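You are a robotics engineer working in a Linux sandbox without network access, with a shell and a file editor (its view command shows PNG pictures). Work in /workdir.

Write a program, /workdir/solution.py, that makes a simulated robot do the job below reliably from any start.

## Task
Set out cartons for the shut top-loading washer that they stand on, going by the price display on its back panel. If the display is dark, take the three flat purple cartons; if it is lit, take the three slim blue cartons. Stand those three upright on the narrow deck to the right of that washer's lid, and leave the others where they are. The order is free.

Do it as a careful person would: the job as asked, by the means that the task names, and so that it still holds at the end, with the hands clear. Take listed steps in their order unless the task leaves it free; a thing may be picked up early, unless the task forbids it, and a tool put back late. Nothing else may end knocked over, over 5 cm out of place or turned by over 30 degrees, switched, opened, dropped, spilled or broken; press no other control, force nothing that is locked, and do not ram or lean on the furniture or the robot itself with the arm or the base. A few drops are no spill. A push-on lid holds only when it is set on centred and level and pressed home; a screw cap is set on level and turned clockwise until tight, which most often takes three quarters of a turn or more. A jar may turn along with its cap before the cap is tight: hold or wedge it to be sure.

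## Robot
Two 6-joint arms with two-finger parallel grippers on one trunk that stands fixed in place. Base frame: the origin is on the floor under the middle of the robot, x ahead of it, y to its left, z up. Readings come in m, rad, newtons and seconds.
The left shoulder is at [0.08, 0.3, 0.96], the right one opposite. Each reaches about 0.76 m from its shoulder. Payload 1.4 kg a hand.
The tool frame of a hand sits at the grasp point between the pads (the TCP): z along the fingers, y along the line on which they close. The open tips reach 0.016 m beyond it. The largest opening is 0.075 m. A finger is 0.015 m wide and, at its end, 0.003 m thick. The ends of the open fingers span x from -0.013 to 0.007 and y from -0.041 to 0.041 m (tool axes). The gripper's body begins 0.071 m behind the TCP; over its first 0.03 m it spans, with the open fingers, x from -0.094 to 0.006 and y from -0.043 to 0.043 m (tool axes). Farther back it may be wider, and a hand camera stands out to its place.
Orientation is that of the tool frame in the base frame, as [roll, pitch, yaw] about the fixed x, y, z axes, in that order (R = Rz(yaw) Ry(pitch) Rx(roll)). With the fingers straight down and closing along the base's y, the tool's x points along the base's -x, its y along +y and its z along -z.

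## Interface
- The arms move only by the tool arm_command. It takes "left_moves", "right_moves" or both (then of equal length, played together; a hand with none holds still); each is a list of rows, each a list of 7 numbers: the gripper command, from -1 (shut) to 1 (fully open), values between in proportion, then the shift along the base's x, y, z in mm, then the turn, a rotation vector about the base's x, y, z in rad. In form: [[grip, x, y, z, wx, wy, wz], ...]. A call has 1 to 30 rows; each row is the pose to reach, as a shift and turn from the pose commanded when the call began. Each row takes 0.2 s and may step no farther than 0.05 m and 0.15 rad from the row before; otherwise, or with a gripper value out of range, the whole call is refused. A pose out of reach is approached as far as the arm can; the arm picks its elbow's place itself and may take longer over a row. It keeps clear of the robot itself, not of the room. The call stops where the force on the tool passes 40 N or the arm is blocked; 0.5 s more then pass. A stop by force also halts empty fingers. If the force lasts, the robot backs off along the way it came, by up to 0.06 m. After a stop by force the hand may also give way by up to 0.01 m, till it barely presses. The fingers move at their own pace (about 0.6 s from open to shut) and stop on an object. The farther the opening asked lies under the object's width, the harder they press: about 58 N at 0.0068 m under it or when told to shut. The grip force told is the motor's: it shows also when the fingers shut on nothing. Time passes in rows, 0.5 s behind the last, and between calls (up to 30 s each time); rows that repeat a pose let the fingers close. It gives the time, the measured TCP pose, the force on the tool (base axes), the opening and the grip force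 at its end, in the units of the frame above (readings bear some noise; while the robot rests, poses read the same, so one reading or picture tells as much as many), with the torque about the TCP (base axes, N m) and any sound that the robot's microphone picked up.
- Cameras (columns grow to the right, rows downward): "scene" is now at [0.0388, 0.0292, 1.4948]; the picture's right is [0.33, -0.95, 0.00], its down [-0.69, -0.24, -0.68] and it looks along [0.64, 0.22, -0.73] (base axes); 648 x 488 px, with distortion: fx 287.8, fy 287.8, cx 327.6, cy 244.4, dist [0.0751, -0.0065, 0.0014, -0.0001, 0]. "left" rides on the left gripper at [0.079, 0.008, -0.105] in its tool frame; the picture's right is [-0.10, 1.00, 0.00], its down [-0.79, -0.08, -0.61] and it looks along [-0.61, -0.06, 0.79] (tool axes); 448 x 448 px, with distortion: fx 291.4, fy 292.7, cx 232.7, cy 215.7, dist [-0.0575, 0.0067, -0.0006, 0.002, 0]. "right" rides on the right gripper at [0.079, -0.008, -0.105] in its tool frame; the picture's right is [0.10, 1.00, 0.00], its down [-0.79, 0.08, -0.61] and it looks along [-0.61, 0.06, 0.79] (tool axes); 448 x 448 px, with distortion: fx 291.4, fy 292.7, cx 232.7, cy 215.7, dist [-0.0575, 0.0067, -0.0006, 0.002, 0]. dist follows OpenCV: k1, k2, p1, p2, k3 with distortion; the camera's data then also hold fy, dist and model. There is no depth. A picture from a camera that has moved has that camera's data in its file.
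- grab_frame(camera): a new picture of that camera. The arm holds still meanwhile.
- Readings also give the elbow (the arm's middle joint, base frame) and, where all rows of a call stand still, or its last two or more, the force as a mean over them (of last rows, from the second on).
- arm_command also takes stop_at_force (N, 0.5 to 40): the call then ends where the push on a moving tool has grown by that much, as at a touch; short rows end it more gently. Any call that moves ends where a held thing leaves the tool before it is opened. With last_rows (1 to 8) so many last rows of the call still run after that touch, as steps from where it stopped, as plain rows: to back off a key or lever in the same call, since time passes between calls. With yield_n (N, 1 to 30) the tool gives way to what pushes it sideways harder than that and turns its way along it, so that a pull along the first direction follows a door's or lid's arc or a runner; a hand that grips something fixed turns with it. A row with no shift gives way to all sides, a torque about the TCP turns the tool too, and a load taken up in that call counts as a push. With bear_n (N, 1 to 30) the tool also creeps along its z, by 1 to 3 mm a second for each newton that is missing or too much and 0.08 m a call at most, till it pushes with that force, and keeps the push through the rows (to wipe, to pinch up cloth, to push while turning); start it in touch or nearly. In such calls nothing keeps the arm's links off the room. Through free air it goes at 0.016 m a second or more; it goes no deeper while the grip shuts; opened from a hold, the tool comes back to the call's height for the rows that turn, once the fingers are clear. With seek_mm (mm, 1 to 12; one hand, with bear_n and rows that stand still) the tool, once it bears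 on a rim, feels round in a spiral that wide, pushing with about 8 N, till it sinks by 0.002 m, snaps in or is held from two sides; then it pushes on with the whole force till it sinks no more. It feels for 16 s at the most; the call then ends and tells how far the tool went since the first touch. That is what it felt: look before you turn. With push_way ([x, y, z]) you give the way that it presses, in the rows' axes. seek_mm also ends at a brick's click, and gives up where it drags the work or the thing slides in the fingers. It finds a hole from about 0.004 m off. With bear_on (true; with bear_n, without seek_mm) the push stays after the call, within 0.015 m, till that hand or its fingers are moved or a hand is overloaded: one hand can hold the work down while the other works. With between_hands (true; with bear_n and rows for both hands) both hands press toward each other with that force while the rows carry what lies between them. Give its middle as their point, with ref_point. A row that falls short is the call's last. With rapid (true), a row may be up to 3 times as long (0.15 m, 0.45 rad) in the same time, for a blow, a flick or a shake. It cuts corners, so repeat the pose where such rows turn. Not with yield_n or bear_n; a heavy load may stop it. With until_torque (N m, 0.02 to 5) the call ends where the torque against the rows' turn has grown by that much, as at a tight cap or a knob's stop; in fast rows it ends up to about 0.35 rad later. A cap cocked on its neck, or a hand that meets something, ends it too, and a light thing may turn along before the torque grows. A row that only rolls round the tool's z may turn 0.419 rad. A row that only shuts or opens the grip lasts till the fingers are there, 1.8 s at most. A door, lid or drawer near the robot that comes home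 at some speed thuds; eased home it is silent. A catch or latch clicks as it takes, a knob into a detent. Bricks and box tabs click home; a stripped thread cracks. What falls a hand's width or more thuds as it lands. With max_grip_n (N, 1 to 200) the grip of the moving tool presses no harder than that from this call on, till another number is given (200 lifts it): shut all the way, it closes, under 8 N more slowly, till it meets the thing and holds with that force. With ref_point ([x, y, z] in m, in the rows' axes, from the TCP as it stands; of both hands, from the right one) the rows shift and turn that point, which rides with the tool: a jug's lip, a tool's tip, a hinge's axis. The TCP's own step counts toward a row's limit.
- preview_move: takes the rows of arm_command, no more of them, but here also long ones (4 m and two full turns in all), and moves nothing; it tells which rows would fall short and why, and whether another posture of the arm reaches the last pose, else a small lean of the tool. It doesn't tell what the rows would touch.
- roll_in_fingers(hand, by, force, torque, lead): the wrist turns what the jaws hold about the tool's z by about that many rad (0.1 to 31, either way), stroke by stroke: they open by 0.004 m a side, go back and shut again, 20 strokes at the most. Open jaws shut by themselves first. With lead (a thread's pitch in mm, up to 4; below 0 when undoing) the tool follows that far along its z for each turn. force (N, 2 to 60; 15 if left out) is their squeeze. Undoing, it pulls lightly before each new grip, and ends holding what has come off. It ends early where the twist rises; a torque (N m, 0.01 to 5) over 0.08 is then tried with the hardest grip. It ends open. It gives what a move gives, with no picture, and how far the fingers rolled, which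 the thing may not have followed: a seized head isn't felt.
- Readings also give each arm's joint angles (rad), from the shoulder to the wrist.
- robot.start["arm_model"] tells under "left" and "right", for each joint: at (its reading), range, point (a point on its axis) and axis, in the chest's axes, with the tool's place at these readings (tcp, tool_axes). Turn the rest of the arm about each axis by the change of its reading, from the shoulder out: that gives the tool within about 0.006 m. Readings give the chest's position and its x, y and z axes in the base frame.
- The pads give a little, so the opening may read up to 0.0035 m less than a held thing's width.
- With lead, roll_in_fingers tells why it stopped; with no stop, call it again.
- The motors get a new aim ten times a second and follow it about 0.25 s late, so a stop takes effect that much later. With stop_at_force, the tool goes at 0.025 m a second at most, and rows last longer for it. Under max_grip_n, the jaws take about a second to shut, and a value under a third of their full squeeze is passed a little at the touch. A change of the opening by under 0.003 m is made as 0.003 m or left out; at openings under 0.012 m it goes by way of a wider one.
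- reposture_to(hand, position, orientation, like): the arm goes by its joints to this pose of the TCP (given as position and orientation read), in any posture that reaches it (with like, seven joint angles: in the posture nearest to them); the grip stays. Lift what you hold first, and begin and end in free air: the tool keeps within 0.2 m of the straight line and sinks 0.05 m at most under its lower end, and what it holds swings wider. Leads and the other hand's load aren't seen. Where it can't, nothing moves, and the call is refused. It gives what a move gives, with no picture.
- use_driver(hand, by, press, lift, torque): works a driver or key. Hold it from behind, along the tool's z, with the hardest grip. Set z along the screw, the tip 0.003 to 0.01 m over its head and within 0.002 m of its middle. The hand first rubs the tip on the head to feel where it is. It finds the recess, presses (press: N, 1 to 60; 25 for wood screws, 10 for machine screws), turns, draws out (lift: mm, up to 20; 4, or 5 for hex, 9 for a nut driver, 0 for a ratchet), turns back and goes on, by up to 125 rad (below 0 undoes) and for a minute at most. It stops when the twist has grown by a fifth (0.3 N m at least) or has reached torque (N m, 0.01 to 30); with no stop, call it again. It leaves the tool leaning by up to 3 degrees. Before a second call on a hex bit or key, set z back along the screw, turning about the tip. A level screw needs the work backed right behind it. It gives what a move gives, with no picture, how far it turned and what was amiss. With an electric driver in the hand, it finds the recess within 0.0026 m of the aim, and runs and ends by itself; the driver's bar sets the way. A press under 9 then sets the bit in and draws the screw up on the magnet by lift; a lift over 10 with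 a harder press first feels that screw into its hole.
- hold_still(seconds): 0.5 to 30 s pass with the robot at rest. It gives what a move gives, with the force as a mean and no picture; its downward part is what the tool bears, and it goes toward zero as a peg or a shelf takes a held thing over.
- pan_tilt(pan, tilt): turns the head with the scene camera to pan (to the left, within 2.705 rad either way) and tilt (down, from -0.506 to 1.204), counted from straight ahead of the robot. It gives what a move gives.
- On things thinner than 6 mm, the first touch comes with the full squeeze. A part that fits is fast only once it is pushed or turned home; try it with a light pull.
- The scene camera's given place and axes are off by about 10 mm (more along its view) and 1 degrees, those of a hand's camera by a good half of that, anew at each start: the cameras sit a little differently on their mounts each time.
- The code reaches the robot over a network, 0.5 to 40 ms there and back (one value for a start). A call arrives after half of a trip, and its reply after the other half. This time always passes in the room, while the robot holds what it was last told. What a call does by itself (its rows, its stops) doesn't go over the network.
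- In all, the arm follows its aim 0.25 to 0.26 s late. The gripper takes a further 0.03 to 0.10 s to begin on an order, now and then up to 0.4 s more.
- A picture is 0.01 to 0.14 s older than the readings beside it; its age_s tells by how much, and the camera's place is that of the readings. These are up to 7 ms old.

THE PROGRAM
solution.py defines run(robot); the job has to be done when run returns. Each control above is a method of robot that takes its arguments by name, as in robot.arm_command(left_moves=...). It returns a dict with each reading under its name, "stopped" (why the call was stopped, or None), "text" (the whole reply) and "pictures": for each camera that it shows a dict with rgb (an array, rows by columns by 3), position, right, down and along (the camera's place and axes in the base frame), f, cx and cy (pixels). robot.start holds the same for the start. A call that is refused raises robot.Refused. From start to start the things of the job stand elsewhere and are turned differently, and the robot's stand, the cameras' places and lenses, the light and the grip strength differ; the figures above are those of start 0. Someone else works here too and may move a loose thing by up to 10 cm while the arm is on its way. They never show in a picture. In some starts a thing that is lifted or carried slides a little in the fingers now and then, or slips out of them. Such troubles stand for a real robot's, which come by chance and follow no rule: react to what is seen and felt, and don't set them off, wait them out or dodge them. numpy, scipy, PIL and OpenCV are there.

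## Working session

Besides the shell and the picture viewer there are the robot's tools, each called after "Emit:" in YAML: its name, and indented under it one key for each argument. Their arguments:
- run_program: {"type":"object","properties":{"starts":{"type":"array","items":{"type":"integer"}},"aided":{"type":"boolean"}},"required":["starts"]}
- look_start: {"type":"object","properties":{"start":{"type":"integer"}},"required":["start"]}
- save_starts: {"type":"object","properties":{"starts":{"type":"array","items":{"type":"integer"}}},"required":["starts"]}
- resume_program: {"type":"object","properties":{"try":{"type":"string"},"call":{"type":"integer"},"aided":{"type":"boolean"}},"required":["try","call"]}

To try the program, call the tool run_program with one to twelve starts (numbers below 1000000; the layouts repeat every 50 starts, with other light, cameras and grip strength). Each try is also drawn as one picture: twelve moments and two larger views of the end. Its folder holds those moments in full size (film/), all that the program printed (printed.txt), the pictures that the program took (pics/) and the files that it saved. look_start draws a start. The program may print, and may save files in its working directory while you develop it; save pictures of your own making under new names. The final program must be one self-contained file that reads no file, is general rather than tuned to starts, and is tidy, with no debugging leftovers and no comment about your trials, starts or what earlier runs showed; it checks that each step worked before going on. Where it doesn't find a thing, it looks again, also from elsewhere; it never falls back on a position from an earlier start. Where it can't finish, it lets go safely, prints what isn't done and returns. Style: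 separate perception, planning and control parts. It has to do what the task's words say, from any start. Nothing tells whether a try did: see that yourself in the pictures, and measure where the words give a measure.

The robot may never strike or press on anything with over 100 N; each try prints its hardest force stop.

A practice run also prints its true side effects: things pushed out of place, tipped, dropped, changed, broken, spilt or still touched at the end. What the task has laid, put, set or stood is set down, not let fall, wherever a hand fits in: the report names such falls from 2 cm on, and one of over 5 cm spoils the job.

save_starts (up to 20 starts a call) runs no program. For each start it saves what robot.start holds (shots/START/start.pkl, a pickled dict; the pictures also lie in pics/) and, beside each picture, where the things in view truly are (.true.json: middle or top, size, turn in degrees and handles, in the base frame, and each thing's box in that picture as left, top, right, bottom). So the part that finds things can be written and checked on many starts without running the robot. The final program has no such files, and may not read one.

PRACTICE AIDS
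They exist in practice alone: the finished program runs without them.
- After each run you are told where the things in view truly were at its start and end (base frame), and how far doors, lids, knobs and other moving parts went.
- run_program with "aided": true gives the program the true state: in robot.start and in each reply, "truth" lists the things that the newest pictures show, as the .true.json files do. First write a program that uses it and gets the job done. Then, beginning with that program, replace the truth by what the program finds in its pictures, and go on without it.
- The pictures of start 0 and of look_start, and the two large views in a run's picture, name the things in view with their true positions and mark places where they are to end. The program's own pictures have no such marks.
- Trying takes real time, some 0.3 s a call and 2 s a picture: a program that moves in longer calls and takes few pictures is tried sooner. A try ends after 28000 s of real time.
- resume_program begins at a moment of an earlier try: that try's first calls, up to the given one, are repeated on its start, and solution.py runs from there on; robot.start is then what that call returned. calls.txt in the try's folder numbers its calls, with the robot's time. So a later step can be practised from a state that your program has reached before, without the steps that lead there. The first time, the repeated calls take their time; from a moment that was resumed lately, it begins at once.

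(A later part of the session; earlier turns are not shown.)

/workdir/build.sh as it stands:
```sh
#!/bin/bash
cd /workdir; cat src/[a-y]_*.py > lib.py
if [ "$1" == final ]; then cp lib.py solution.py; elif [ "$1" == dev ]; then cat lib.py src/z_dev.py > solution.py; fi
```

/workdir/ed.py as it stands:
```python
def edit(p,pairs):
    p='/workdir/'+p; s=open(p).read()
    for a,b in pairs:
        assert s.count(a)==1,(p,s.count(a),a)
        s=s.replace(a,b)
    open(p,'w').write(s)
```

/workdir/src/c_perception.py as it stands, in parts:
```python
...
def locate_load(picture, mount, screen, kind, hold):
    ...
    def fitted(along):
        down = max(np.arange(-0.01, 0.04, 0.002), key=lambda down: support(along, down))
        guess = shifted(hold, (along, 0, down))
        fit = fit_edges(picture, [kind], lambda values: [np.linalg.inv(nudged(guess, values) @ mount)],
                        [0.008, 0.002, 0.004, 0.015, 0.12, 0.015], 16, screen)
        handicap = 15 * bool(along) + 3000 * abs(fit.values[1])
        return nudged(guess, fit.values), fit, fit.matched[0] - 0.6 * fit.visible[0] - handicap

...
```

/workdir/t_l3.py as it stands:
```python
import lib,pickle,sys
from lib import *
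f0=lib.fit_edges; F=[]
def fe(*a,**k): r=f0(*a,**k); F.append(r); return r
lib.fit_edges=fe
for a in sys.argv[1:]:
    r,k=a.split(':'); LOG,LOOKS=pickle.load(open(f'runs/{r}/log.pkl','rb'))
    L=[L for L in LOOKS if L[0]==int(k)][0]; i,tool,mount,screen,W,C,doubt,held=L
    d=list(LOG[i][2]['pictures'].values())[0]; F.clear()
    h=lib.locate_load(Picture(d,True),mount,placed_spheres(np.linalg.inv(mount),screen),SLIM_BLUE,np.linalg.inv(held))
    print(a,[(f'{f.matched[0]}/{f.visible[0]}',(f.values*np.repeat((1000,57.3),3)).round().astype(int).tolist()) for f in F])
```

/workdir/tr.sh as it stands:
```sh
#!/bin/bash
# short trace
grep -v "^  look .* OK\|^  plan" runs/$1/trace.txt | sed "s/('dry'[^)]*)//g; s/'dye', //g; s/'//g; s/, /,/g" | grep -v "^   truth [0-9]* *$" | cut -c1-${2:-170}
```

Emit:
run_program:
  starts: [140,207,211,212,224,229,238,246,203,233,239,217]
  aided: true

```text
start 140: the program ran to its end; ended at 250 s after 139 calls; force stops 0; side effects: none; picture: runs/018_start140/film.png
truly, at the start (base frame, m): dye catcher box middle [0.541, 0.064, 0.984], turned 4.0 degrees; washer five deck top [0.555, -0.12, 0.908], turned -90.0 degrees; dye catcher box middle [0.44, 0.168, 0.984], turned 82.0 degrees; dye catcher box middle [0.578, 0.249, 0.984], turned -97.0 degrees; washer six lid middle [0.558, -0.501, 0.915], turned to -0.0 degrees (shut 0.0, open 99.0)
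truly, at the end (base frame, m): dye catcher box middle [0.654, -0.121, 0.973], turned 15.0 degrees; dye catcher box middle [0.518, -0.127, 0.973], turned -1.0 degrees; dye catcher box middle [0.406, -0.125, 0.973], turned 91.0 degrees; washer six lid middle [0.558, -0.501, 0.915], turned to -0.0 degrees (shut 0.0, open 99.0)
truly, parts that move: washer six lid turns from 0 (shut) to 99 (open) degrees: -0 at the start, -0 to -0 on the way, -0 at the end; washer five lid turns from 0 (shut) to 99 (open) degrees: -0 at the start, -0 to -0 on the way, -0 at the end; washer five hot button slides from 0 (shut) to 2 (open) mm: -0 at the start, -0 to -0 on the way, -0 at the end; washer five gentle button slides from 0 (shut) to 2 (open) mm: -0 at the start, -0 to -0 on the way, -0 at the end; washer five warm button slides from 0 (shut) to 2 (open) mm: -0 at the start, -0 to -0 on the way, -0 at the end; washer five rinse button slides from 0 (shut) to 2 (open) mm: -0 at the start, -0 to -0 on the way, -0 at the end; washer five cold button slides from 0 (shut) to 2 (open) mm: -0 at the start, -0 to -0 on the way, -0 at the end; washer five heavy button slides from 0 (shut) to 2 (open) mm: -0 at the start, -0 to -0 on the way, -0 at the end
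The display is lit: the slim blue cartons are wanted.
Done: the three cartons stand on the deck.

start 207: the program ran to its end; ended at 211 s after 115 calls; force stops 0; side effects: none; picture: runs/018_start207/film.png
truly, at the start (base frame, m): dye catcher box middle [0.431, 0.123, 0.984], turned 7.0 degrees; washer five deck top [0.555, -0.07, 0.908], turned -90.0 degrees; dye catcher box middle [0.458, 0.207, 0.984], turned 166.0 degrees; dye catcher box middle [0.566, 0.271, 0.984], turned -75.0 degrees; washer five lid middle [0.558, 0.207, 0.915], turned to -0.0 degrees (shut 0.0, open 99.0); washer six lid middle [0.558, -0.451, 0.915], turned to -0.0 degrees (shut 0.0, open 99.0); dryer sheet box middle [0.668, 0.22, 0.932], turned -90.0 degrees; dryer sheet box middle [0.668, 0.11, 0.932], turned -90.0 degrees
truly, at the end (base frame, m): dye catcher box middle [0.656, -0.081, 0.973], turned 0.0 degrees; dye catcher box middle [0.516, -0.081, 0.973], turned -179.0 degrees; dye catcher box middle [0.401, -0.072, 0.973], turned -91.0 degrees; washer six lid middle [0.558, -0.451, 0.915], turned to -0.0 degrees (shut 0.0, open 99.0)
truly, parts that move: washer five lid turns from 0 (shut) to 99 (open) degrees: -0 at the start, -0 to -0 on the way, -0 at the end; washer six lid turns from 0 (shut) to 99 (open) degrees: -0 at the start, -0 to -0 on the way, -0 at the end; washer five gentle button slides from 0 (shut) to 2 (open) mm: -0 at the start, -0 to -0 on the way, -0 at the end; washer five rinse button slides from 0 (shut) to 2 (open) mm: -0 at the start, -0 to -0 on the way, -0 at the end; washer five heavy button slides from 0 (shut) to 2 (open) mm: -0 at the start, -0 to -0 on the way, -0 at the end; washer five hot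 button slides from 0 (shut) to 2 (open) mm: -0 at the start, -0 to -0 on the way, -0 at the end; washer five cold button slides from 0 (shut) to 2 (open) mm: -0 at the start, -0 to -0 on the way, -0 at the end; washer five warm button slides from 0 (shut) to 2 (open) mm: -0 at the start, -0 to -0 on the way, -0 at the end
The display is lit: the slim blue cartons are wanted.
Done: the three cartons stand on the deck.

start 211: the program ran to its end; ended at 240 s after 138 calls; force stops 0; side effects: none; picture: runs/018_start211/film.png
truly, at the start (base frame, m): dye catcher box middle [0.525, 0.111, 0.984], turned -86.0 degrees; washer five deck top [0.655, -0.07, 0.908], turned -90.0 degrees; dye catcher box middle [0.619, 0.116, 0.984], turned -85.0 degrees; dye catcher box middle [0.615, 0.361, 0.984], turned -125.0 degrees; washer five lid middle [0.658, 0.207, 0.915], turned to -0.0 degrees (shut 0.0, open 99.0); washer six lid middle [0.658, -0.451, 0.915], turned to -0.0 degrees (shut 0.0, open 99.0); dryer sheet box middle [0.73, 0.256, 0.932], turned -90.0 degrees; dryer sheet box middle [0.73, 0.366, 0.932], turned -90.0 degrees
truly, at the end (base frame, m): dye catcher box middle [0.755, -0.064, 0.973], turned -165.0 degrees; dye catcher box middle [0.618, -0.071, 0.973], turned -1.0 degrees; dye catcher box middle [0.503, -0.073, 0.973], turned 104.0 degrees; washer six lid middle [0.658, -0.451, 0.915], turned to -0.0 degrees (shut 0.0, open 99.0)
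truly, parts that move: washer five lid turns from 0 (shut) to 99 (open) degrees: -0 at the start, -0 to -0 on the way, -0 at the end; washer six lid turns from 0 (shut) to 99 (open) degrees: -0 at the start, -0 to -0 on the way, -0 at the end; washer five heavy button slides from 0 (shut) to 2 (open) mm: -0 at the start, -0 to -0 on the way, -0 at the end; washer five rinse button slides from 0 (shut) to 2 (open) mm: -0 at the start, -0 to -0 on the way, -0 at the end; washer five cold button slides from 0 (shut) to 2 (open) mm: -0 at the start, -0 to -0 on the way, -0 at the end; washer five warm button slides from 0 (shut) to 2 (open) mm: -0 at the start, -0 to -0 on the way, -0 at the end; washer five gentle button slides from 0 (shut) to 2 (open) mm: -0 at the start, -0 to -0 on the way, -0 at the end; washer five start button slides from 0 (shut) to 2 (open) mm: -0 at the start, -0 to -0 on the way, -0 at the end
The display is lit: the slim blue cartons are wanted.
Done: the three cartons stand on the deck.

start 212: the program ran to its end; ended at 272 s after 150 calls; force stops 0; side effects: none; picture: runs/018_start212/film.png
truly, at the start (base frame, m): dye catcher box middle [0.579, 0.071, 0.984], turned 133.0 degrees; washer five deck top [0.655, -0.07, 0.908], turned -90.0 degrees; dye catcher box middle [0.592, 0.234, 0.984], turned -58.0 degrees; dye catcher box middle [0.621, 0.355, 0.984], turned -33.0 degrees; washer five lid middle [0.658, 0.207, 0.915], turned to -0.0 degrees (shut 0.0, open 99.0); washer six lid middle [0.658, -0.451, 0.915], turned to -0.0 degrees (shut 0.0, open 99.0); dryer sheet box middle [0.73, 0.26, 0.932], turned -90.0 degrees; dryer sheet box middle [0.73, 0.37, 0.932], turned -90.0 degrees
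truly, at the end (base frame, m): dye catcher box middle [0.739, -0.071, 0.973], turned -164.0 degrees; dye catcher box middle [0.598, -0.074, 0.973], turned -16.0 degrees; dye catcher box middle [0.501, -0.072, 0.973], turned -75.0 degrees; washer six lid middle [0.658, -0.451, 0.915], turned to -0.0 degrees (shut 0.0, open 99.0)
truly, parts that move: washer five lid turns from 0 (shut) to 99 (open) degrees: -0 at the start, -0 to -0 on the way, -0 at the end; washer six lid turns from 0 (shut) to 99 (open) degrees: -0 at the start, -0 to -0 on the way, -0 at the end; washer five gentle button slides from 0 (shut) to 2 (open) mm: -0 at the start, -0 to -0 on the way, -0 at the end; washer five hot button slides from 0 (shut) to 2 (open) mm: -0 at the start, -0 to -0 on the way, -0 at the end; washer five rinse button slides from 0 (shut) to 2 (open) mm: -0 at the start, -0 to -0 on the way, -0 at the end; washer five warm button slides from 0 (shut) to 2 (open) mm: -0 at the start, -0 to -0 on the way, -0 at the end; washer five heavy button slides from 0 (shut) to 2 (open) mm: -0 at the start, -0 to -0 on the way, -0 at the end; washer five cold button slides from 0 (shut) to 2 (open) mm: -0 at the start, -0 to -0 on the way, -0 at the end
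The display is lit: the slim blue cartons are wanted.
Done: the three cartons stand on the deck.

start 224: the program ran to its end; ended at 224 s after 126 calls; force stops 0; side effects: none; picture: runs/018_start224/film.png
truly, at the start (base frame, m): dye catcher box middle [0.607, 0.039, 0.984], turned 55.0 degrees; washer five deck top [0.655, -0.12, 0.908], turned -90.0 degrees; dye catcher box middle [0.694, 0.074, 0.984], turned 112.0 degrees; dye catcher box middle [0.563, 0.218, 0.984], turned 54.0 degrees; washer five lid middle [0.658, 0.157, 0.915], turned to -0.0 degrees (shut 0.0, open 99.0); washer six lid middle [0.658, -0.501, 0.915], turned to -0.0 degrees (shut 0.0, open 99.0)
truly, at the end (base frame, m): dye catcher box middle [0.759, -0.12, 0.973], turned 15.0 degrees; dye catcher box middle [0.52, -0.12, 0.973], turned 120.0 degrees; dye catcher box middle [0.618, -0.122, 0.973], turned -30.0 degrees; washer six lid middle [0.658, -0.501, 0.915], turned to -0.0 degrees (shut 0.0, open 99.0)
truly, parts that move: washer five lid turns from 0 (shut) to 99 (open) degrees: -0 at the start, -0 to -0 on the way, -0 at the end; washer six lid turns from 0 (shut) to 99 (open) degrees: -0 at the start, -0 to -0 on the way, -0 at the end; washer five heavy button slides from 0 (shut) to 2 (open) mm: -0 at the start, -0 to -0 on the way, -0 at the end; washer five start button slides from 0 (shut) to 2 (open) mm: -0 at the start, -0 to -0 on the way, -0 at the end; washer five cold button slides from 0 (shut) to 2 (open) mm: -0 at the start, -0 to -0 on the way, -0 at the end; washer five rinse button slides from 0 (shut) to 2 (open) mm: -0 at the start, -0 to -0 on the way, -0 at the end; washer five warm button slides from 0 (shut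) to 2 (open) mm: -0 at the start, -0 to -0 on the way, -0 at the end; washer five gentle button slides from 0 (shut) to 2 (open) mm: -0 at the start, -0 to -0 on the way, -0 at the end
The display is lit: the slim blue cartons are wanted.
Done: the three cartons stand on the deck.

start 229: the program ran to its end; ended at 265 s after 145 calls; force stops 0; side effects: none; picture: runs/018_start229/film.png
truly, at the start (base frame, m): dye catcher box middle [0.596, 0.006, 0.984], turned 54.0 degrees; washer five deck top [0.655, -0.12, 0.908], turned -90.0 degrees; dye catcher box middle [0.606, 0.121, 0.984], turned 177.0 degrees; dye catcher box middle [0.601, 0.211, 0.984], turned -153.0 degrees; washer five lid middle [0.658, 0.157, 0.915], turned to -0.0 degrees (shut 0.0, open 99.0); washer six lid middle [0.658, -0.501, 0.915], turned to -0.0 degrees (shut 0.0, open 99.0); dryer sheet box middle [0.73, 0.243, 0.932], turned -90.0 degrees
truly, at the end (base frame, m): dye catcher box middle [0.738, -0.117, 0.973], turned 15.0 degrees; dye catcher box middle [0.594, -0.12, 0.973], turned 165.0 degrees; dye catcher box middle [0.498, -0.122, 0.973], turned 104.0 degrees; washer six lid middle [0.658, -0.501, 0.915], turned to -0.0 degrees (shut 0.0, open 99.0)
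truly, parts that move: washer five lid turns from 0 (shut) to 99 (open) degrees: -0 at the start, -0 to -0 on the way, -0 at the end; washer six lid turns from 0 (shut) to 99 (open) degrees: -0 at the start, -0 to -0 on the way, -0 at the end; washer five start button slides from 0 (shut) to 2 (open) mm: -0 at the start, -0 to -0 on the way, -0 at the end; washer five heavy button slides from 0 (shut) to 2 (open) mm: -0 at the start, -0 to -0 on the way, -0 at the end; washer five cold button slides from 0 (shut) to 2 (open) mm: -0 at the start, -0 to -0 on the way, -0 at the end; washer five rinse button slides from 0 (shut) to 2 (open) mm: -0 at the start, -0 to -0 on the way, -0 at the end; washer five warm button slides from 0 (shut) to 2 (open) mm: -0 at the start, -0 to -0 on the way, -0 at the end; washer five gentle button slides from 0 (shut) to 2 (open) mm: -0 at the start, -0 to -0 on the way, -0 at the end
The display is lit: the slim blue cartons are wanted.
Setting the carton down on the way: it has slid in the fingers.
Done: the three cartons stand on the deck.

start 238: the program ran to its end; ended at 228 s after 123 calls; force stops 0; side effects: none; picture: runs/018_start238/film.png
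truly, at the start (base frame, m): dye catcher box middle [0.512, 0.057, 0.984], turned 73.0 degrees; washer five deck top [0.605, -0.07, 0.908], turned -90.0 degrees; dye catcher box middle [0.597, 0.064, 0.984], turned 96.0 degrees; dye catcher box middle [0.508, 0.229, 0.984], turned -117.0 degrees; washer five lid middle [0.608, 0.207, 0.915], turned to -0.0 degrees (shut 0.0, open 99.0); washer six lid middle [0.608, -0.451, 0.915], turned to -0.0 degrees (shut 0.0, open 99.0); dryer sheet box middle [0.68, 0.295, 0.932], turned -90.0 degrees; dryer sheet box middle [0.68, 0.185, 0.932], turned -90.0 degrees
truly, at the end (base frame, m): dye catcher box middle [0.546, -0.076, 0.973], turned 37.0 degrees; dye catcher box middle [0.448, -0.066, 0.973], turned 89.0 degrees; dye catcher box middle [0.706, -0.071, 0.973], turned -135.0 degrees; washer six lid middle [0.608, -0.451, 0.915], turned to -0.0 degrees (shut 0.0, open 99.0)
truly, parts that move: washer five lid turns from 0 (shut) to 99 (open) degrees: -0 at the start, -0 to -0 on the way, -0 at the end; washer six lid turns from 0 (shut) to 99 (open) degrees: -0 at the start, -0 to -0 on the way, -0 at the end; washer five start button slides from 0 (shut) to 2 (open) mm: -0 at the start, -0 to -0 on the way, -0 at the end; washer five heavy button slides from 0 (shut) to 2 (open) mm: -0 at the start, -0 to -0 on the way, -0 at the end; washer five cold button slides from 0 (shut) to 2 (open) mm: -0 at the start, -0 to -0 on the way, -0 at the end; washer five rinse button slides from 0 (shut) to 2 (open) mm: -0 at the start, -0 to -0 on the way, -0 at the end; washer five warm button slides from 0 (shut) to 2 (open) mm: -0 at the start, -0 to -0 on the way, -0 at the end; washer five gentle button slides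 from 0 (shut) to 2 (open) mm: -0 at the start, -0 to -0 on the way, -0 at the end
The display is lit: the slim blue cartons are wanted.
Setting the carton down on the way: it has slid in the fingers.
Done: the three cartons stand on the deck.

start 246: the program ran to its end; ended at 221 s after 125 calls; force stops 0; side effects: none; picture: runs/018_start246/film.png
truly, at the start (base frame, m): dye catcher box middle [0.428, 0.061, 0.984], turned 81.0 degrees; washer five deck top [0.555, -0.07, 0.908], turned -90.0 degrees; dye catcher box middle [0.515, 0.223, 0.984], turned 141.0 degrees; dye catcher box middle [0.506, 0.329, 0.984], turned 170.0 degrees; washer five lid middle [0.558, 0.207, 0.915], turned to -0.0 degrees (shut 0.0, open 99.0); dryer sheet box middle [0.63, 0.267, 0.932], turned -90.0 degrees; washer six lid middle [0.558, -0.451, 0.915], turned to -0.0 degrees (shut 0.0, open 99.0); dryer sheet box middle [0.63, 0.377, 0.932], turned -90.0 degrees; dryer sheet box middle [0.63, 0.157, 0.932], turned -90.0 degrees
truly, at the end (base frame, m): dye catcher box middle [0.653, -0.077, 0.973], turned 0.0 degrees; washer five deck top [0.555, -0.07, 0.908], turned -90.0 degrees; dye catcher box middle [0.401, -0.068, 0.973], turned 90.0 degrees; dye catcher box middle [0.519, -0.087, 0.973], turned -180.0 degrees; washer six lid middle [0.558, -0.451, 0.915], turned to -0.0 degrees (shut 0.0, open 99.0); dryer sheet box middle [0.63, 0.377, 0.932], turned -90.0 degrees
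truly, parts that move: washer five lid turns from 0 (shut) to 99 (open) degrees: -0 at the start, -0 to -0 on the way, -0 at the end; washer six lid turns from 0 (shut) to 99 (open) degrees: -0 at the start, -0 to -0 on the way, -0 at the end; washer five start button slides from 0 (shut) to 2 (open) mm: -0 at the start, -0 to -0 on the way, -0 at the end; washer five heavy button slides from 0 (shut) to 2 (open) mm: -0 at the start, -0 to -0 on the way, -0 at the end; washer five cold button slides from 0 (shut) to 2 (open) mm: -0 at the start, -0 to -0 on the way, -0 at the end; washer five rinse button slides from 0 (shut) to 2 (open) mm: -0 at the start, -0 to -0 on the way, -0 at the end; washer five warm button slides from 0 (shut) to 2 (open) mm: -0 at the start, -0 to -0 on the way, -0 at the end; washer five gentle button slides from 0 (shut) to 2 (open) mm: -0 at the start, -0 to -0 on the way, -0 at the end
The display is lit: the slim blue cartons are wanted.
Done: the three cartons stand on the deck.

start 203: the program ran to its end; ended at 254 s after 136 calls; force stops 0; side effects: none; picture: runs/018_start203/film.png
truly, at the start (base frame, m): dye catcher box middle [0.674, 0.006, 0.984], turned -10.0 degrees; washer five deck top [0.655, -0.12, 0.908], turned -90.0 degrees; dye catcher box middle [0.621, 0.105, 0.984], turned 19.0 degrees; dye catcher box middle [0.581, 0.235, 0.984], turned -13.0 degrees; washer five lid middle [0.658, 0.157, 0.915], turned to -0.0 degrees (shut 0.0, open 99.0); washer six lid middle [0.658, -0.501, 0.915], turned to -0.0 degrees (shut 0.0, open 99.0)
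truly, at the end (base frame, m): dye catcher box middle [0.594, -0.123, 0.973], turned -16.0 degrees; dye catcher box middle [0.736, -0.121, 0.973], turned 15.0 degrees; dye catcher box middle [0.499, -0.119, 0.973], turned -75.0 degrees; washer six lid middle [0.658, -0.501, 0.915], turned to -0.0 degrees (shut 0.0, open 99.0)
truly, parts that move: washer five lid turns from 0 (shut) to 99 (open) degrees: -0 at the start, -0 to -0 on the way, -0 at the end; washer six lid turns from 0 (shut) to 99 (open) degrees: -0 at the start, -0 to -0 on the way, -0 at the end; washer five heavy button slides from 0 (shut) to 2 (open) mm: -0 at the start, -0 to -0 on the way, -0 at the end; washer five start button slides from 0 (shut) to 2 (open) mm: -0 at the start, -0 to -0 on the way, -0 at the end; washer five cold button slides from 0 (shut) to 2 (open) mm: -0 at the start, -0 to -0 on the way, -0 at the end; washer five rinse button slides from 0 (shut) to 2 (open) mm: -0 at the start, -0 to -0 on the way, -0 at the end; washer five warm button slides from 0 (shut) to 2 (open) mm: -0 at the start, -0 to -0 on the way, -0 at the end; washer five gentle button slides from 0 (shut) to 2 (open) mm: -0 at the start, -0 to -0 on the way, -0 at the end
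The display is lit: the slim blue cartons are wanted.
Setting the carton down on the way: it has slid in the fingers.
Done: the three cartons stand on the deck.

start 233: the program ran to its end; ended at 324 s after 175 calls; force stops 0; side effects: none; picture: runs/018_start233/film.png
truly, at the start (base frame, m): dye catcher box middle [0.655, -0.041, 0.984], turned 118.0 degrees; washer five deck top [0.605, -0.17, 0.908], turned -90.0 degrees; dye catcher box middle [0.564, 0.065, 0.984], turned -44.0 degrees; dye catcher box middle [0.528, 0.169, 0.984], turned 159.0 degrees; washer five lid middle [0.608, 0.107, 0.915], turned to -0.0 degrees (shut 0.0, open 99.0); washer six lid middle [0.608, -0.551, 0.915], turned to -0.0 degrees (shut 0.0, open 99.0)
truly, at the end (base frame, m): dye catcher box middle [0.587, -0.171, 0.973], turned 119.0 degrees; dye catcher box middle [0.466, -0.171, 0.973], turned -46.0 degrees; dye catcher box middle [0.708, -0.181, 0.973], turned -180.0 degrees; washer six lid middle [0.608, -0.551, 0.915], turned to -0.0 degrees (shut 0.0, open 99.0)
truly, parts that move: washer five lid turns from 0 (shut) to 99 (open) degrees: -0 at the start, -0 to -0 on the way, -0 at the end; washer six lid turns from 0 (shut) to 99 (open) degrees: -0 at the start, -0 to -0 on the way, -0 at the end; washer five gentle button slides from 0 (shut) to 2 (open) mm: -0 at the start, -0 to -0 on the way, -0 at the end; washer five rinse button slides from 0 (shut) to 2 (open) mm: -0 at the start, -0 to -0 on the way, -0 at the end; washer five heavy button slides from 0 (shut) to 2 (open) mm: -0 at the start, -0 to -0 on the way, -0 at the end; washer five cold button slides from 0 (shut) to 2 (open) mm: -0 at the start, -0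 to -0 on the way, -0 at the end; washer five warm button slides from 0 (shut) to 2 (open) mm: -0 at the start, -0 to -0 on the way, -0 at the end; washer five start button slides from 0 (shut) to 2 (open) mm: -0 at the start, -0 to -0 on the way, -0 at the end
The display is lit: the slim blue cartons are wanted.
Setting the carton down on the way: the way is blocked.
Done: the three cartons stand on the deck.

start 239: the program ran to its end; ended at 347 s after 188 calls; force stops 0; side effects: none; picture: runs/018_start239/film.png
truly, at the start (base frame, m): dye catcher box middle [0.558, -0.001, 0.984], turned 117.0 degrees; washer five deck top [0.605, -0.12, 0.908], turned -90.0 degrees; dye catcher box middle [0.559, 0.122, 0.984], turned -28.0 degrees; dye catcher box middle [0.483, 0.25, 0.984], turned 153.0 degrees; washer five lid middle [0.608, 0.157, 0.915], turned to -0.0 degrees (shut 0.0, open 99.0); washer six lid middle [0.608, -0.501, 0.915], turned to -0.0 degrees (shut 0.0, open 99.0); dryer sheet box middle [0.711, 0.28, 0.932], turned -90.0 degrees
truly, at the end (base frame, m): dye catcher box middle [0.569, -0.123, 0.973], turned 165.0 degrees; dye catcher box middle [0.707, -0.122, 0.973], turned 15.0 degrees; dye catcher box middle [0.453, -0.121, 0.973], turned 90.0 degrees; washer six lid middle [0.608, -0.501, 0.915], turned to -0.0 degrees (shut 0.0, open 99.0)
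truly, parts that move: washer five lid turns from 0 (shut) to 99 (open) degrees: -0 at the start, -0 to -0 on the way, -0 at the end; washer six lid turns from 0 (shut) to 99 (open) degrees: -0 at the start, -0 to -0 on the way, -0 at the end; washer five gentle button slides from 0 (shut) to 2 (open) mm: -0 at the start, -0 to -0 on the way, -0 at the end; washer five hot button slides from 0 (shut) to 2 (open) mm: -0 at the start, -0 to -0 on the way, -0 at the end; washer five rinse button slides from 0 (shut) to 2 (open) mm: -0 at the start, -0 to -0 on the way, -0 at the end; washer five warm button slides from 0 (shut) to 2 (open) mm: -0 at the start, -0 to -0 on the way, -0 at the end; washer five heavy button slides from 0 (shut) to 2 (open) mm: -0 at the start, -0 to -0 on the way, -0 at the end; washer five cold button slides from 0 (shut) to 2 (open) mm: -0 at the start, -0 to -0 on the way, -0 at the end
The display is lit: the slim blue cartons are wanted.
Setting the carton down on the way: it has slid in the fingers.
Done: the three cartons stand on the deck.

start 217: the program ran to its end; ended at 231 s after 128 calls; force stops 0; side effects: none; picture: runs/018_start217/film.png
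truly, at the start (base frame, m): dye catcher box middle [0.442, 0.098, 0.984], turned -113.0 degrees; washer five deck top [0.555, -0.02, 0.908], turned -90.0 degrees; dye catcher box middle [0.53, 0.172, 0.984], turned 59.0 degrees; dye catcher box middle [0.524, 0.394, 0.984], turned -179.0 degrees; washer five lid middle [0.558, 0.257, 0.915], turned to -0.0 degrees (shut 0.0, open 99.0); washer six lid middle [0.558, -0.401, 0.915], turned to -0.0 degrees (shut 0.0, open 99.0); dryer sheet box middle [0.63, 0.343, 0.932], turned -90.0 degrees; dryer sheet box middle [0.63, 0.233, 0.932], turned -90.0 degrees; dryer sheet box middle [0.63, 0.123, 0.932], turned -90.0 degrees
truly, at the end (base frame, m): dye catcher box middle [0.657, -0.021, 0.973], turned 180.0 degrees; dye catcher box middle [0.516, -0.028, 0.973], turned -1.0 degrees; dye catcher box middle [0.401, -0.017, 0.973], turned 90.0 degrees; washer six lid middle [0.558, -0.401, 0.915], turned to -0.0 degrees (shut 0.0, open 99.0); dryer sheet box middle [0.63, 0.343, 0.932], turned -90.0 degrees; washer five lid middle [0.558, 0.257, 0.915], turned to -0.0 degrees (shut 0.0, open 99.0)
truly, parts that move: washer five lid turns from 0 (shut) to 99 (open) degrees: -0 at the start, -0 to -0 on the way, -0 at the end; washer six lid turns from 0 (shut) to 99 (open) degrees: -0 at the start, -0 to -0 on the way, -0 at the end; washer five start button slides from 0 (shut) to 2 (open) mm: -0 at the start, -0 to -0 on the way, -0 at the end; washer five heavy button slides from 0 (shut) to 2 (open) mm: -0 at the start, -0 to -0 on the way, -0 at the end; washer five cold button slides from 0 (shut) to 2 (open) mm: -0 at the start, -0 to -0 on the way, -0 at the end; washer five rinse button slides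 from 0 (shut) to 2 (open) mm: -0 at the start, -0 to -0 on the way, -0 at the end; washer five warm button slides from 0 (shut) to 2 (open) mm: -0 at the start, -0 to -0 on the way, -0 at the end; washer five gentle button slides from 0 (shut) to 2 (open) mm: -0 at the start, -0 to -0 on the way, -0 at the end
The display is lit: the slim blue cartons are wanted.
Done: the three cartons stand on the deck.
```

```bash
cd /workdir && export OMP_NUM_THREADS=1; python t_near.py 'runs/018*'; python t_near.py 'runs/017_start14[279]'; ./build.sh final; python -c "import solution"; wc -l solution.py; grep -n "open(\|pickle\|truth\|dev" solution.py; awk 'length>120' solution.py | wc -l; tail -12 solution.py
```

```text
018_start140 moves 3 cut 0 margins [10, 30, 35]
018_start203 moves 4 cut 1 margins [11, 28, 30]
018_start207 moves 3 cut 0 margins [13, 31, 32]
018_start211 moves 3 cut 0 margins [9, 25, 41] look 67 FAIL 0 [-1 -2  0] [ 0.3  0.1 -0.2] 28/29 0/0 0/0 0/0 0/0 74/89 look 70 FAIL 0 [ 0  0 -3] [ 0.7  0.1 -0.1] 22/22 0/0 0/0 0/0 0/0 74/89
018_start212 moves 4 cut 0 margins [10, 27, 30]
018_start217 moves 3 cut 0 margins [12, 34, 42]
018_start224 moves 3 cut 0 margins [12, 20, 31]
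018_start229 moves 4 cut 1 margins [10, 28, 31]
018_start233 moves 5 cut 1 margins [11, 14, 32]
018_start238 moves 3 cut 1 margins [11, 13, 15] low39 z976 t3 low71 z976 t3 look 66 FAIL 0 [0 0 0] [0. 0. 0.] 0/0 0/0 0/0 0/0 0/0 77/85 held
018_start239 moves 5 cut 1 margins [14, 28, 29] est64[-15, -9, -16] est65[-15, -9, -16] look 97 FAIL 0 [-2 -2  5] [ 0.2 -0.2  0.1] 4/11 0/0 0/0 0/0 0/0 28/33  look 130 FAIL 0 [ 0  1 -2] [ 0.2 -0.   0. ] 23/35 0/0 0/0 0/0 0/0 0/0 
018_start246 moves 3 cut 0 margins [13, 26, 36]
017_start142 moves 3 cut 0 margins [12, 31, 38]
017_start147 moves 3 cut 0 margins [10, 27, 29]
017_start149 moves 4 cut 1 margins [11, 39, 41] look 58 FAIL 0 [0 0 0] [0. 0. 0.] 0/0 0/0 0/0 0/0 0/0 0/11 87/102 held
1676 solution.py
0
                raise Unfinished(f"no way was found to bring the last {left} of the cartons to the deck")
            self.make_move(move)
        if left:
            raise Unfinished(f"{left} of the cartons do not stand on the deck")


def run(robot):
    try:
        Job(robot).do()
        print("Done: the three cartons stand on the deck.")
    except (Unfinished, Interrupted, robot.Refused) as why:
        print(f"Not done: {why}.")
```

```bash
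cd /workdir && export OMP_NUM_THREADS=1; ./tr.sh 018_start239 150 | sed -n '/est 61/,/^survey/p' | head -20; python t_l3.py 018_start239:64 018_start239:65; python looks.py 018_start239 61 64 65
```

```text
  est 61 [557,111,999]-1 tilt [ 0. -0.] hold [-18.   1.  24.] w 0.0341
   truth 64 (609,70,1024,17,2)
  est 64 [594,61,1008]16 tilt [0. 0.] hold [ 2.  5. 39.] w 0.0341
  CUT SHORT
  est 65 [594,61,1008]16 tilt [0. 0.] hold [ 2.  5. 39.] w 0.0341
   truth 67 (564,125,1016,17,3)
  est 67 [566,125,1017]16 tilt [-1. -1.] hold [-18.   1.  24.] w 0.0341
  lowered 74 [533,118,1008]16 F [1.5,-0.2,-0.9,0.6,-2.4]
   truth 75 (548,123,984,17,1)
  fingers 76 0.06 -> 0.0603 [533,118,1008]16
   truth 79 (548,123,984,17,0)
survey 79 [[559,-2,984]116,[551,124,984]18,[484,250,984]152] 6 margins []
018_start239:64 [('56/114', [-1, 0, -1, 0, 0, 0]), ('54/114', [11, -1, -3, 0, 0, 0]), ('95/111', [-2, -8, 0, 0, 1, 0]), ('81/89', [0, 5, 0, 0, 1, -1])]
018_start239:65 [('80/89', [0, 5, 0, 0, 0, -1]), ('53/103', [4, 1, -3, 0, -1, 0]), ('44/108', [8, -2, 0, 0, -2, 0]), ('51/88', [3, 0, 3, -1, -2, 0])]
```

View /workdir/w/looks.png

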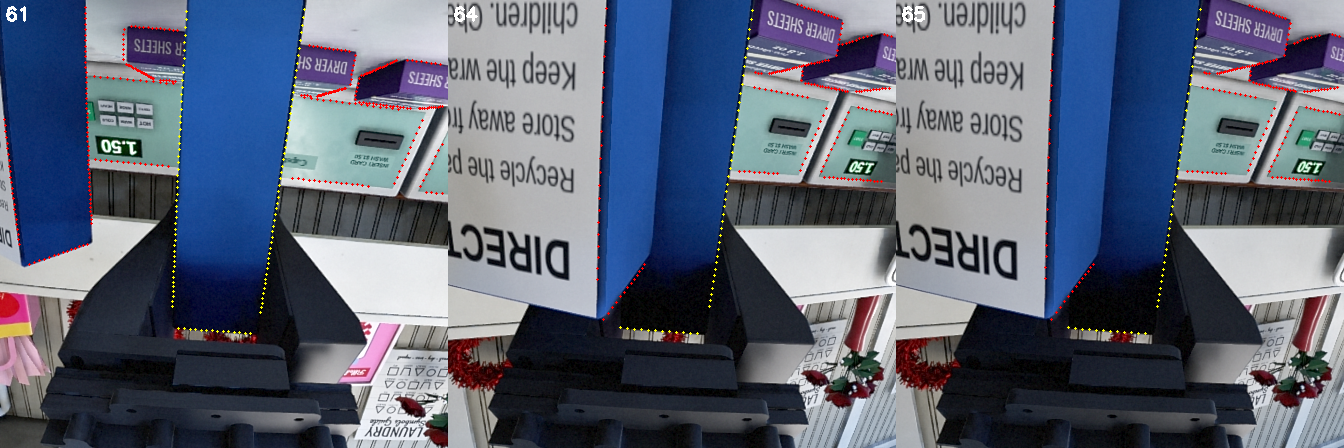

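```bash
cd /workdir && export OMP_NUM_THREADS=1; python - <<'E'
from ed import edit
edit('src/c_perception.py',[
("""        handicap = 15 * bool(along) + 3000 * abs(fit.values[1])
""","""        handicap = 15 * bool(along) + 2 * (fit.values[1] / 0.001) ** 2  # the more, the farther off centre
""")])
E
./build.sh final
(python t_load2.py 'runs/013*' 'runs/014*' 'runs/018*' > w/l1.txt 2>&1 &); python t_load2.py 'runs/015*' 'runs/016*' 'runs/017*'; for i in $(seq 20); do pgrep -f t_load2.py >/dev/null || break; sleep 5; done; cat w/l1.txt
```

```text
015_start33 40 hold[-19, 0, 2] err[-1, -1, 24] hold[-20, 0, 24] err[-1, 0, 1]
016_start35 121 hold[-3, -3, 32] err[-3, 10, -4] hold[-15, 0, 27] err[1, 1, -1]
016_start38 34 hold[-18, 0, 44] err[18, 11, 11] hold[-2, -1, 54] err[4, 1, 1]
016_start41 65 hold[-27, -2, 60] err[-23, -29, -20] hold[-61, 0, 46] err[7, -1, -1]
016_start41 66 hold[-34, -2, 57] err[-20, -25, -18] hold[-61, 0, 46] err[7, 1, 0]
497 0.2161767684238058
014_start39 330 hold[-18, 0, 24] err[-1, 3, 6] hold[-20, 0, 26] err[-1, 3, 3]
014_start39 479 hold[-20, 0, 26] err[3, -2, 2] hold[-19, 0, 22] err[2, -1, 6]
014_start47 26 hold[-31, 4, 22] err[16, -8, 5] hold[-10, -2, 25] err[-4, 4, 0]
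497 0.2184157275577906
```

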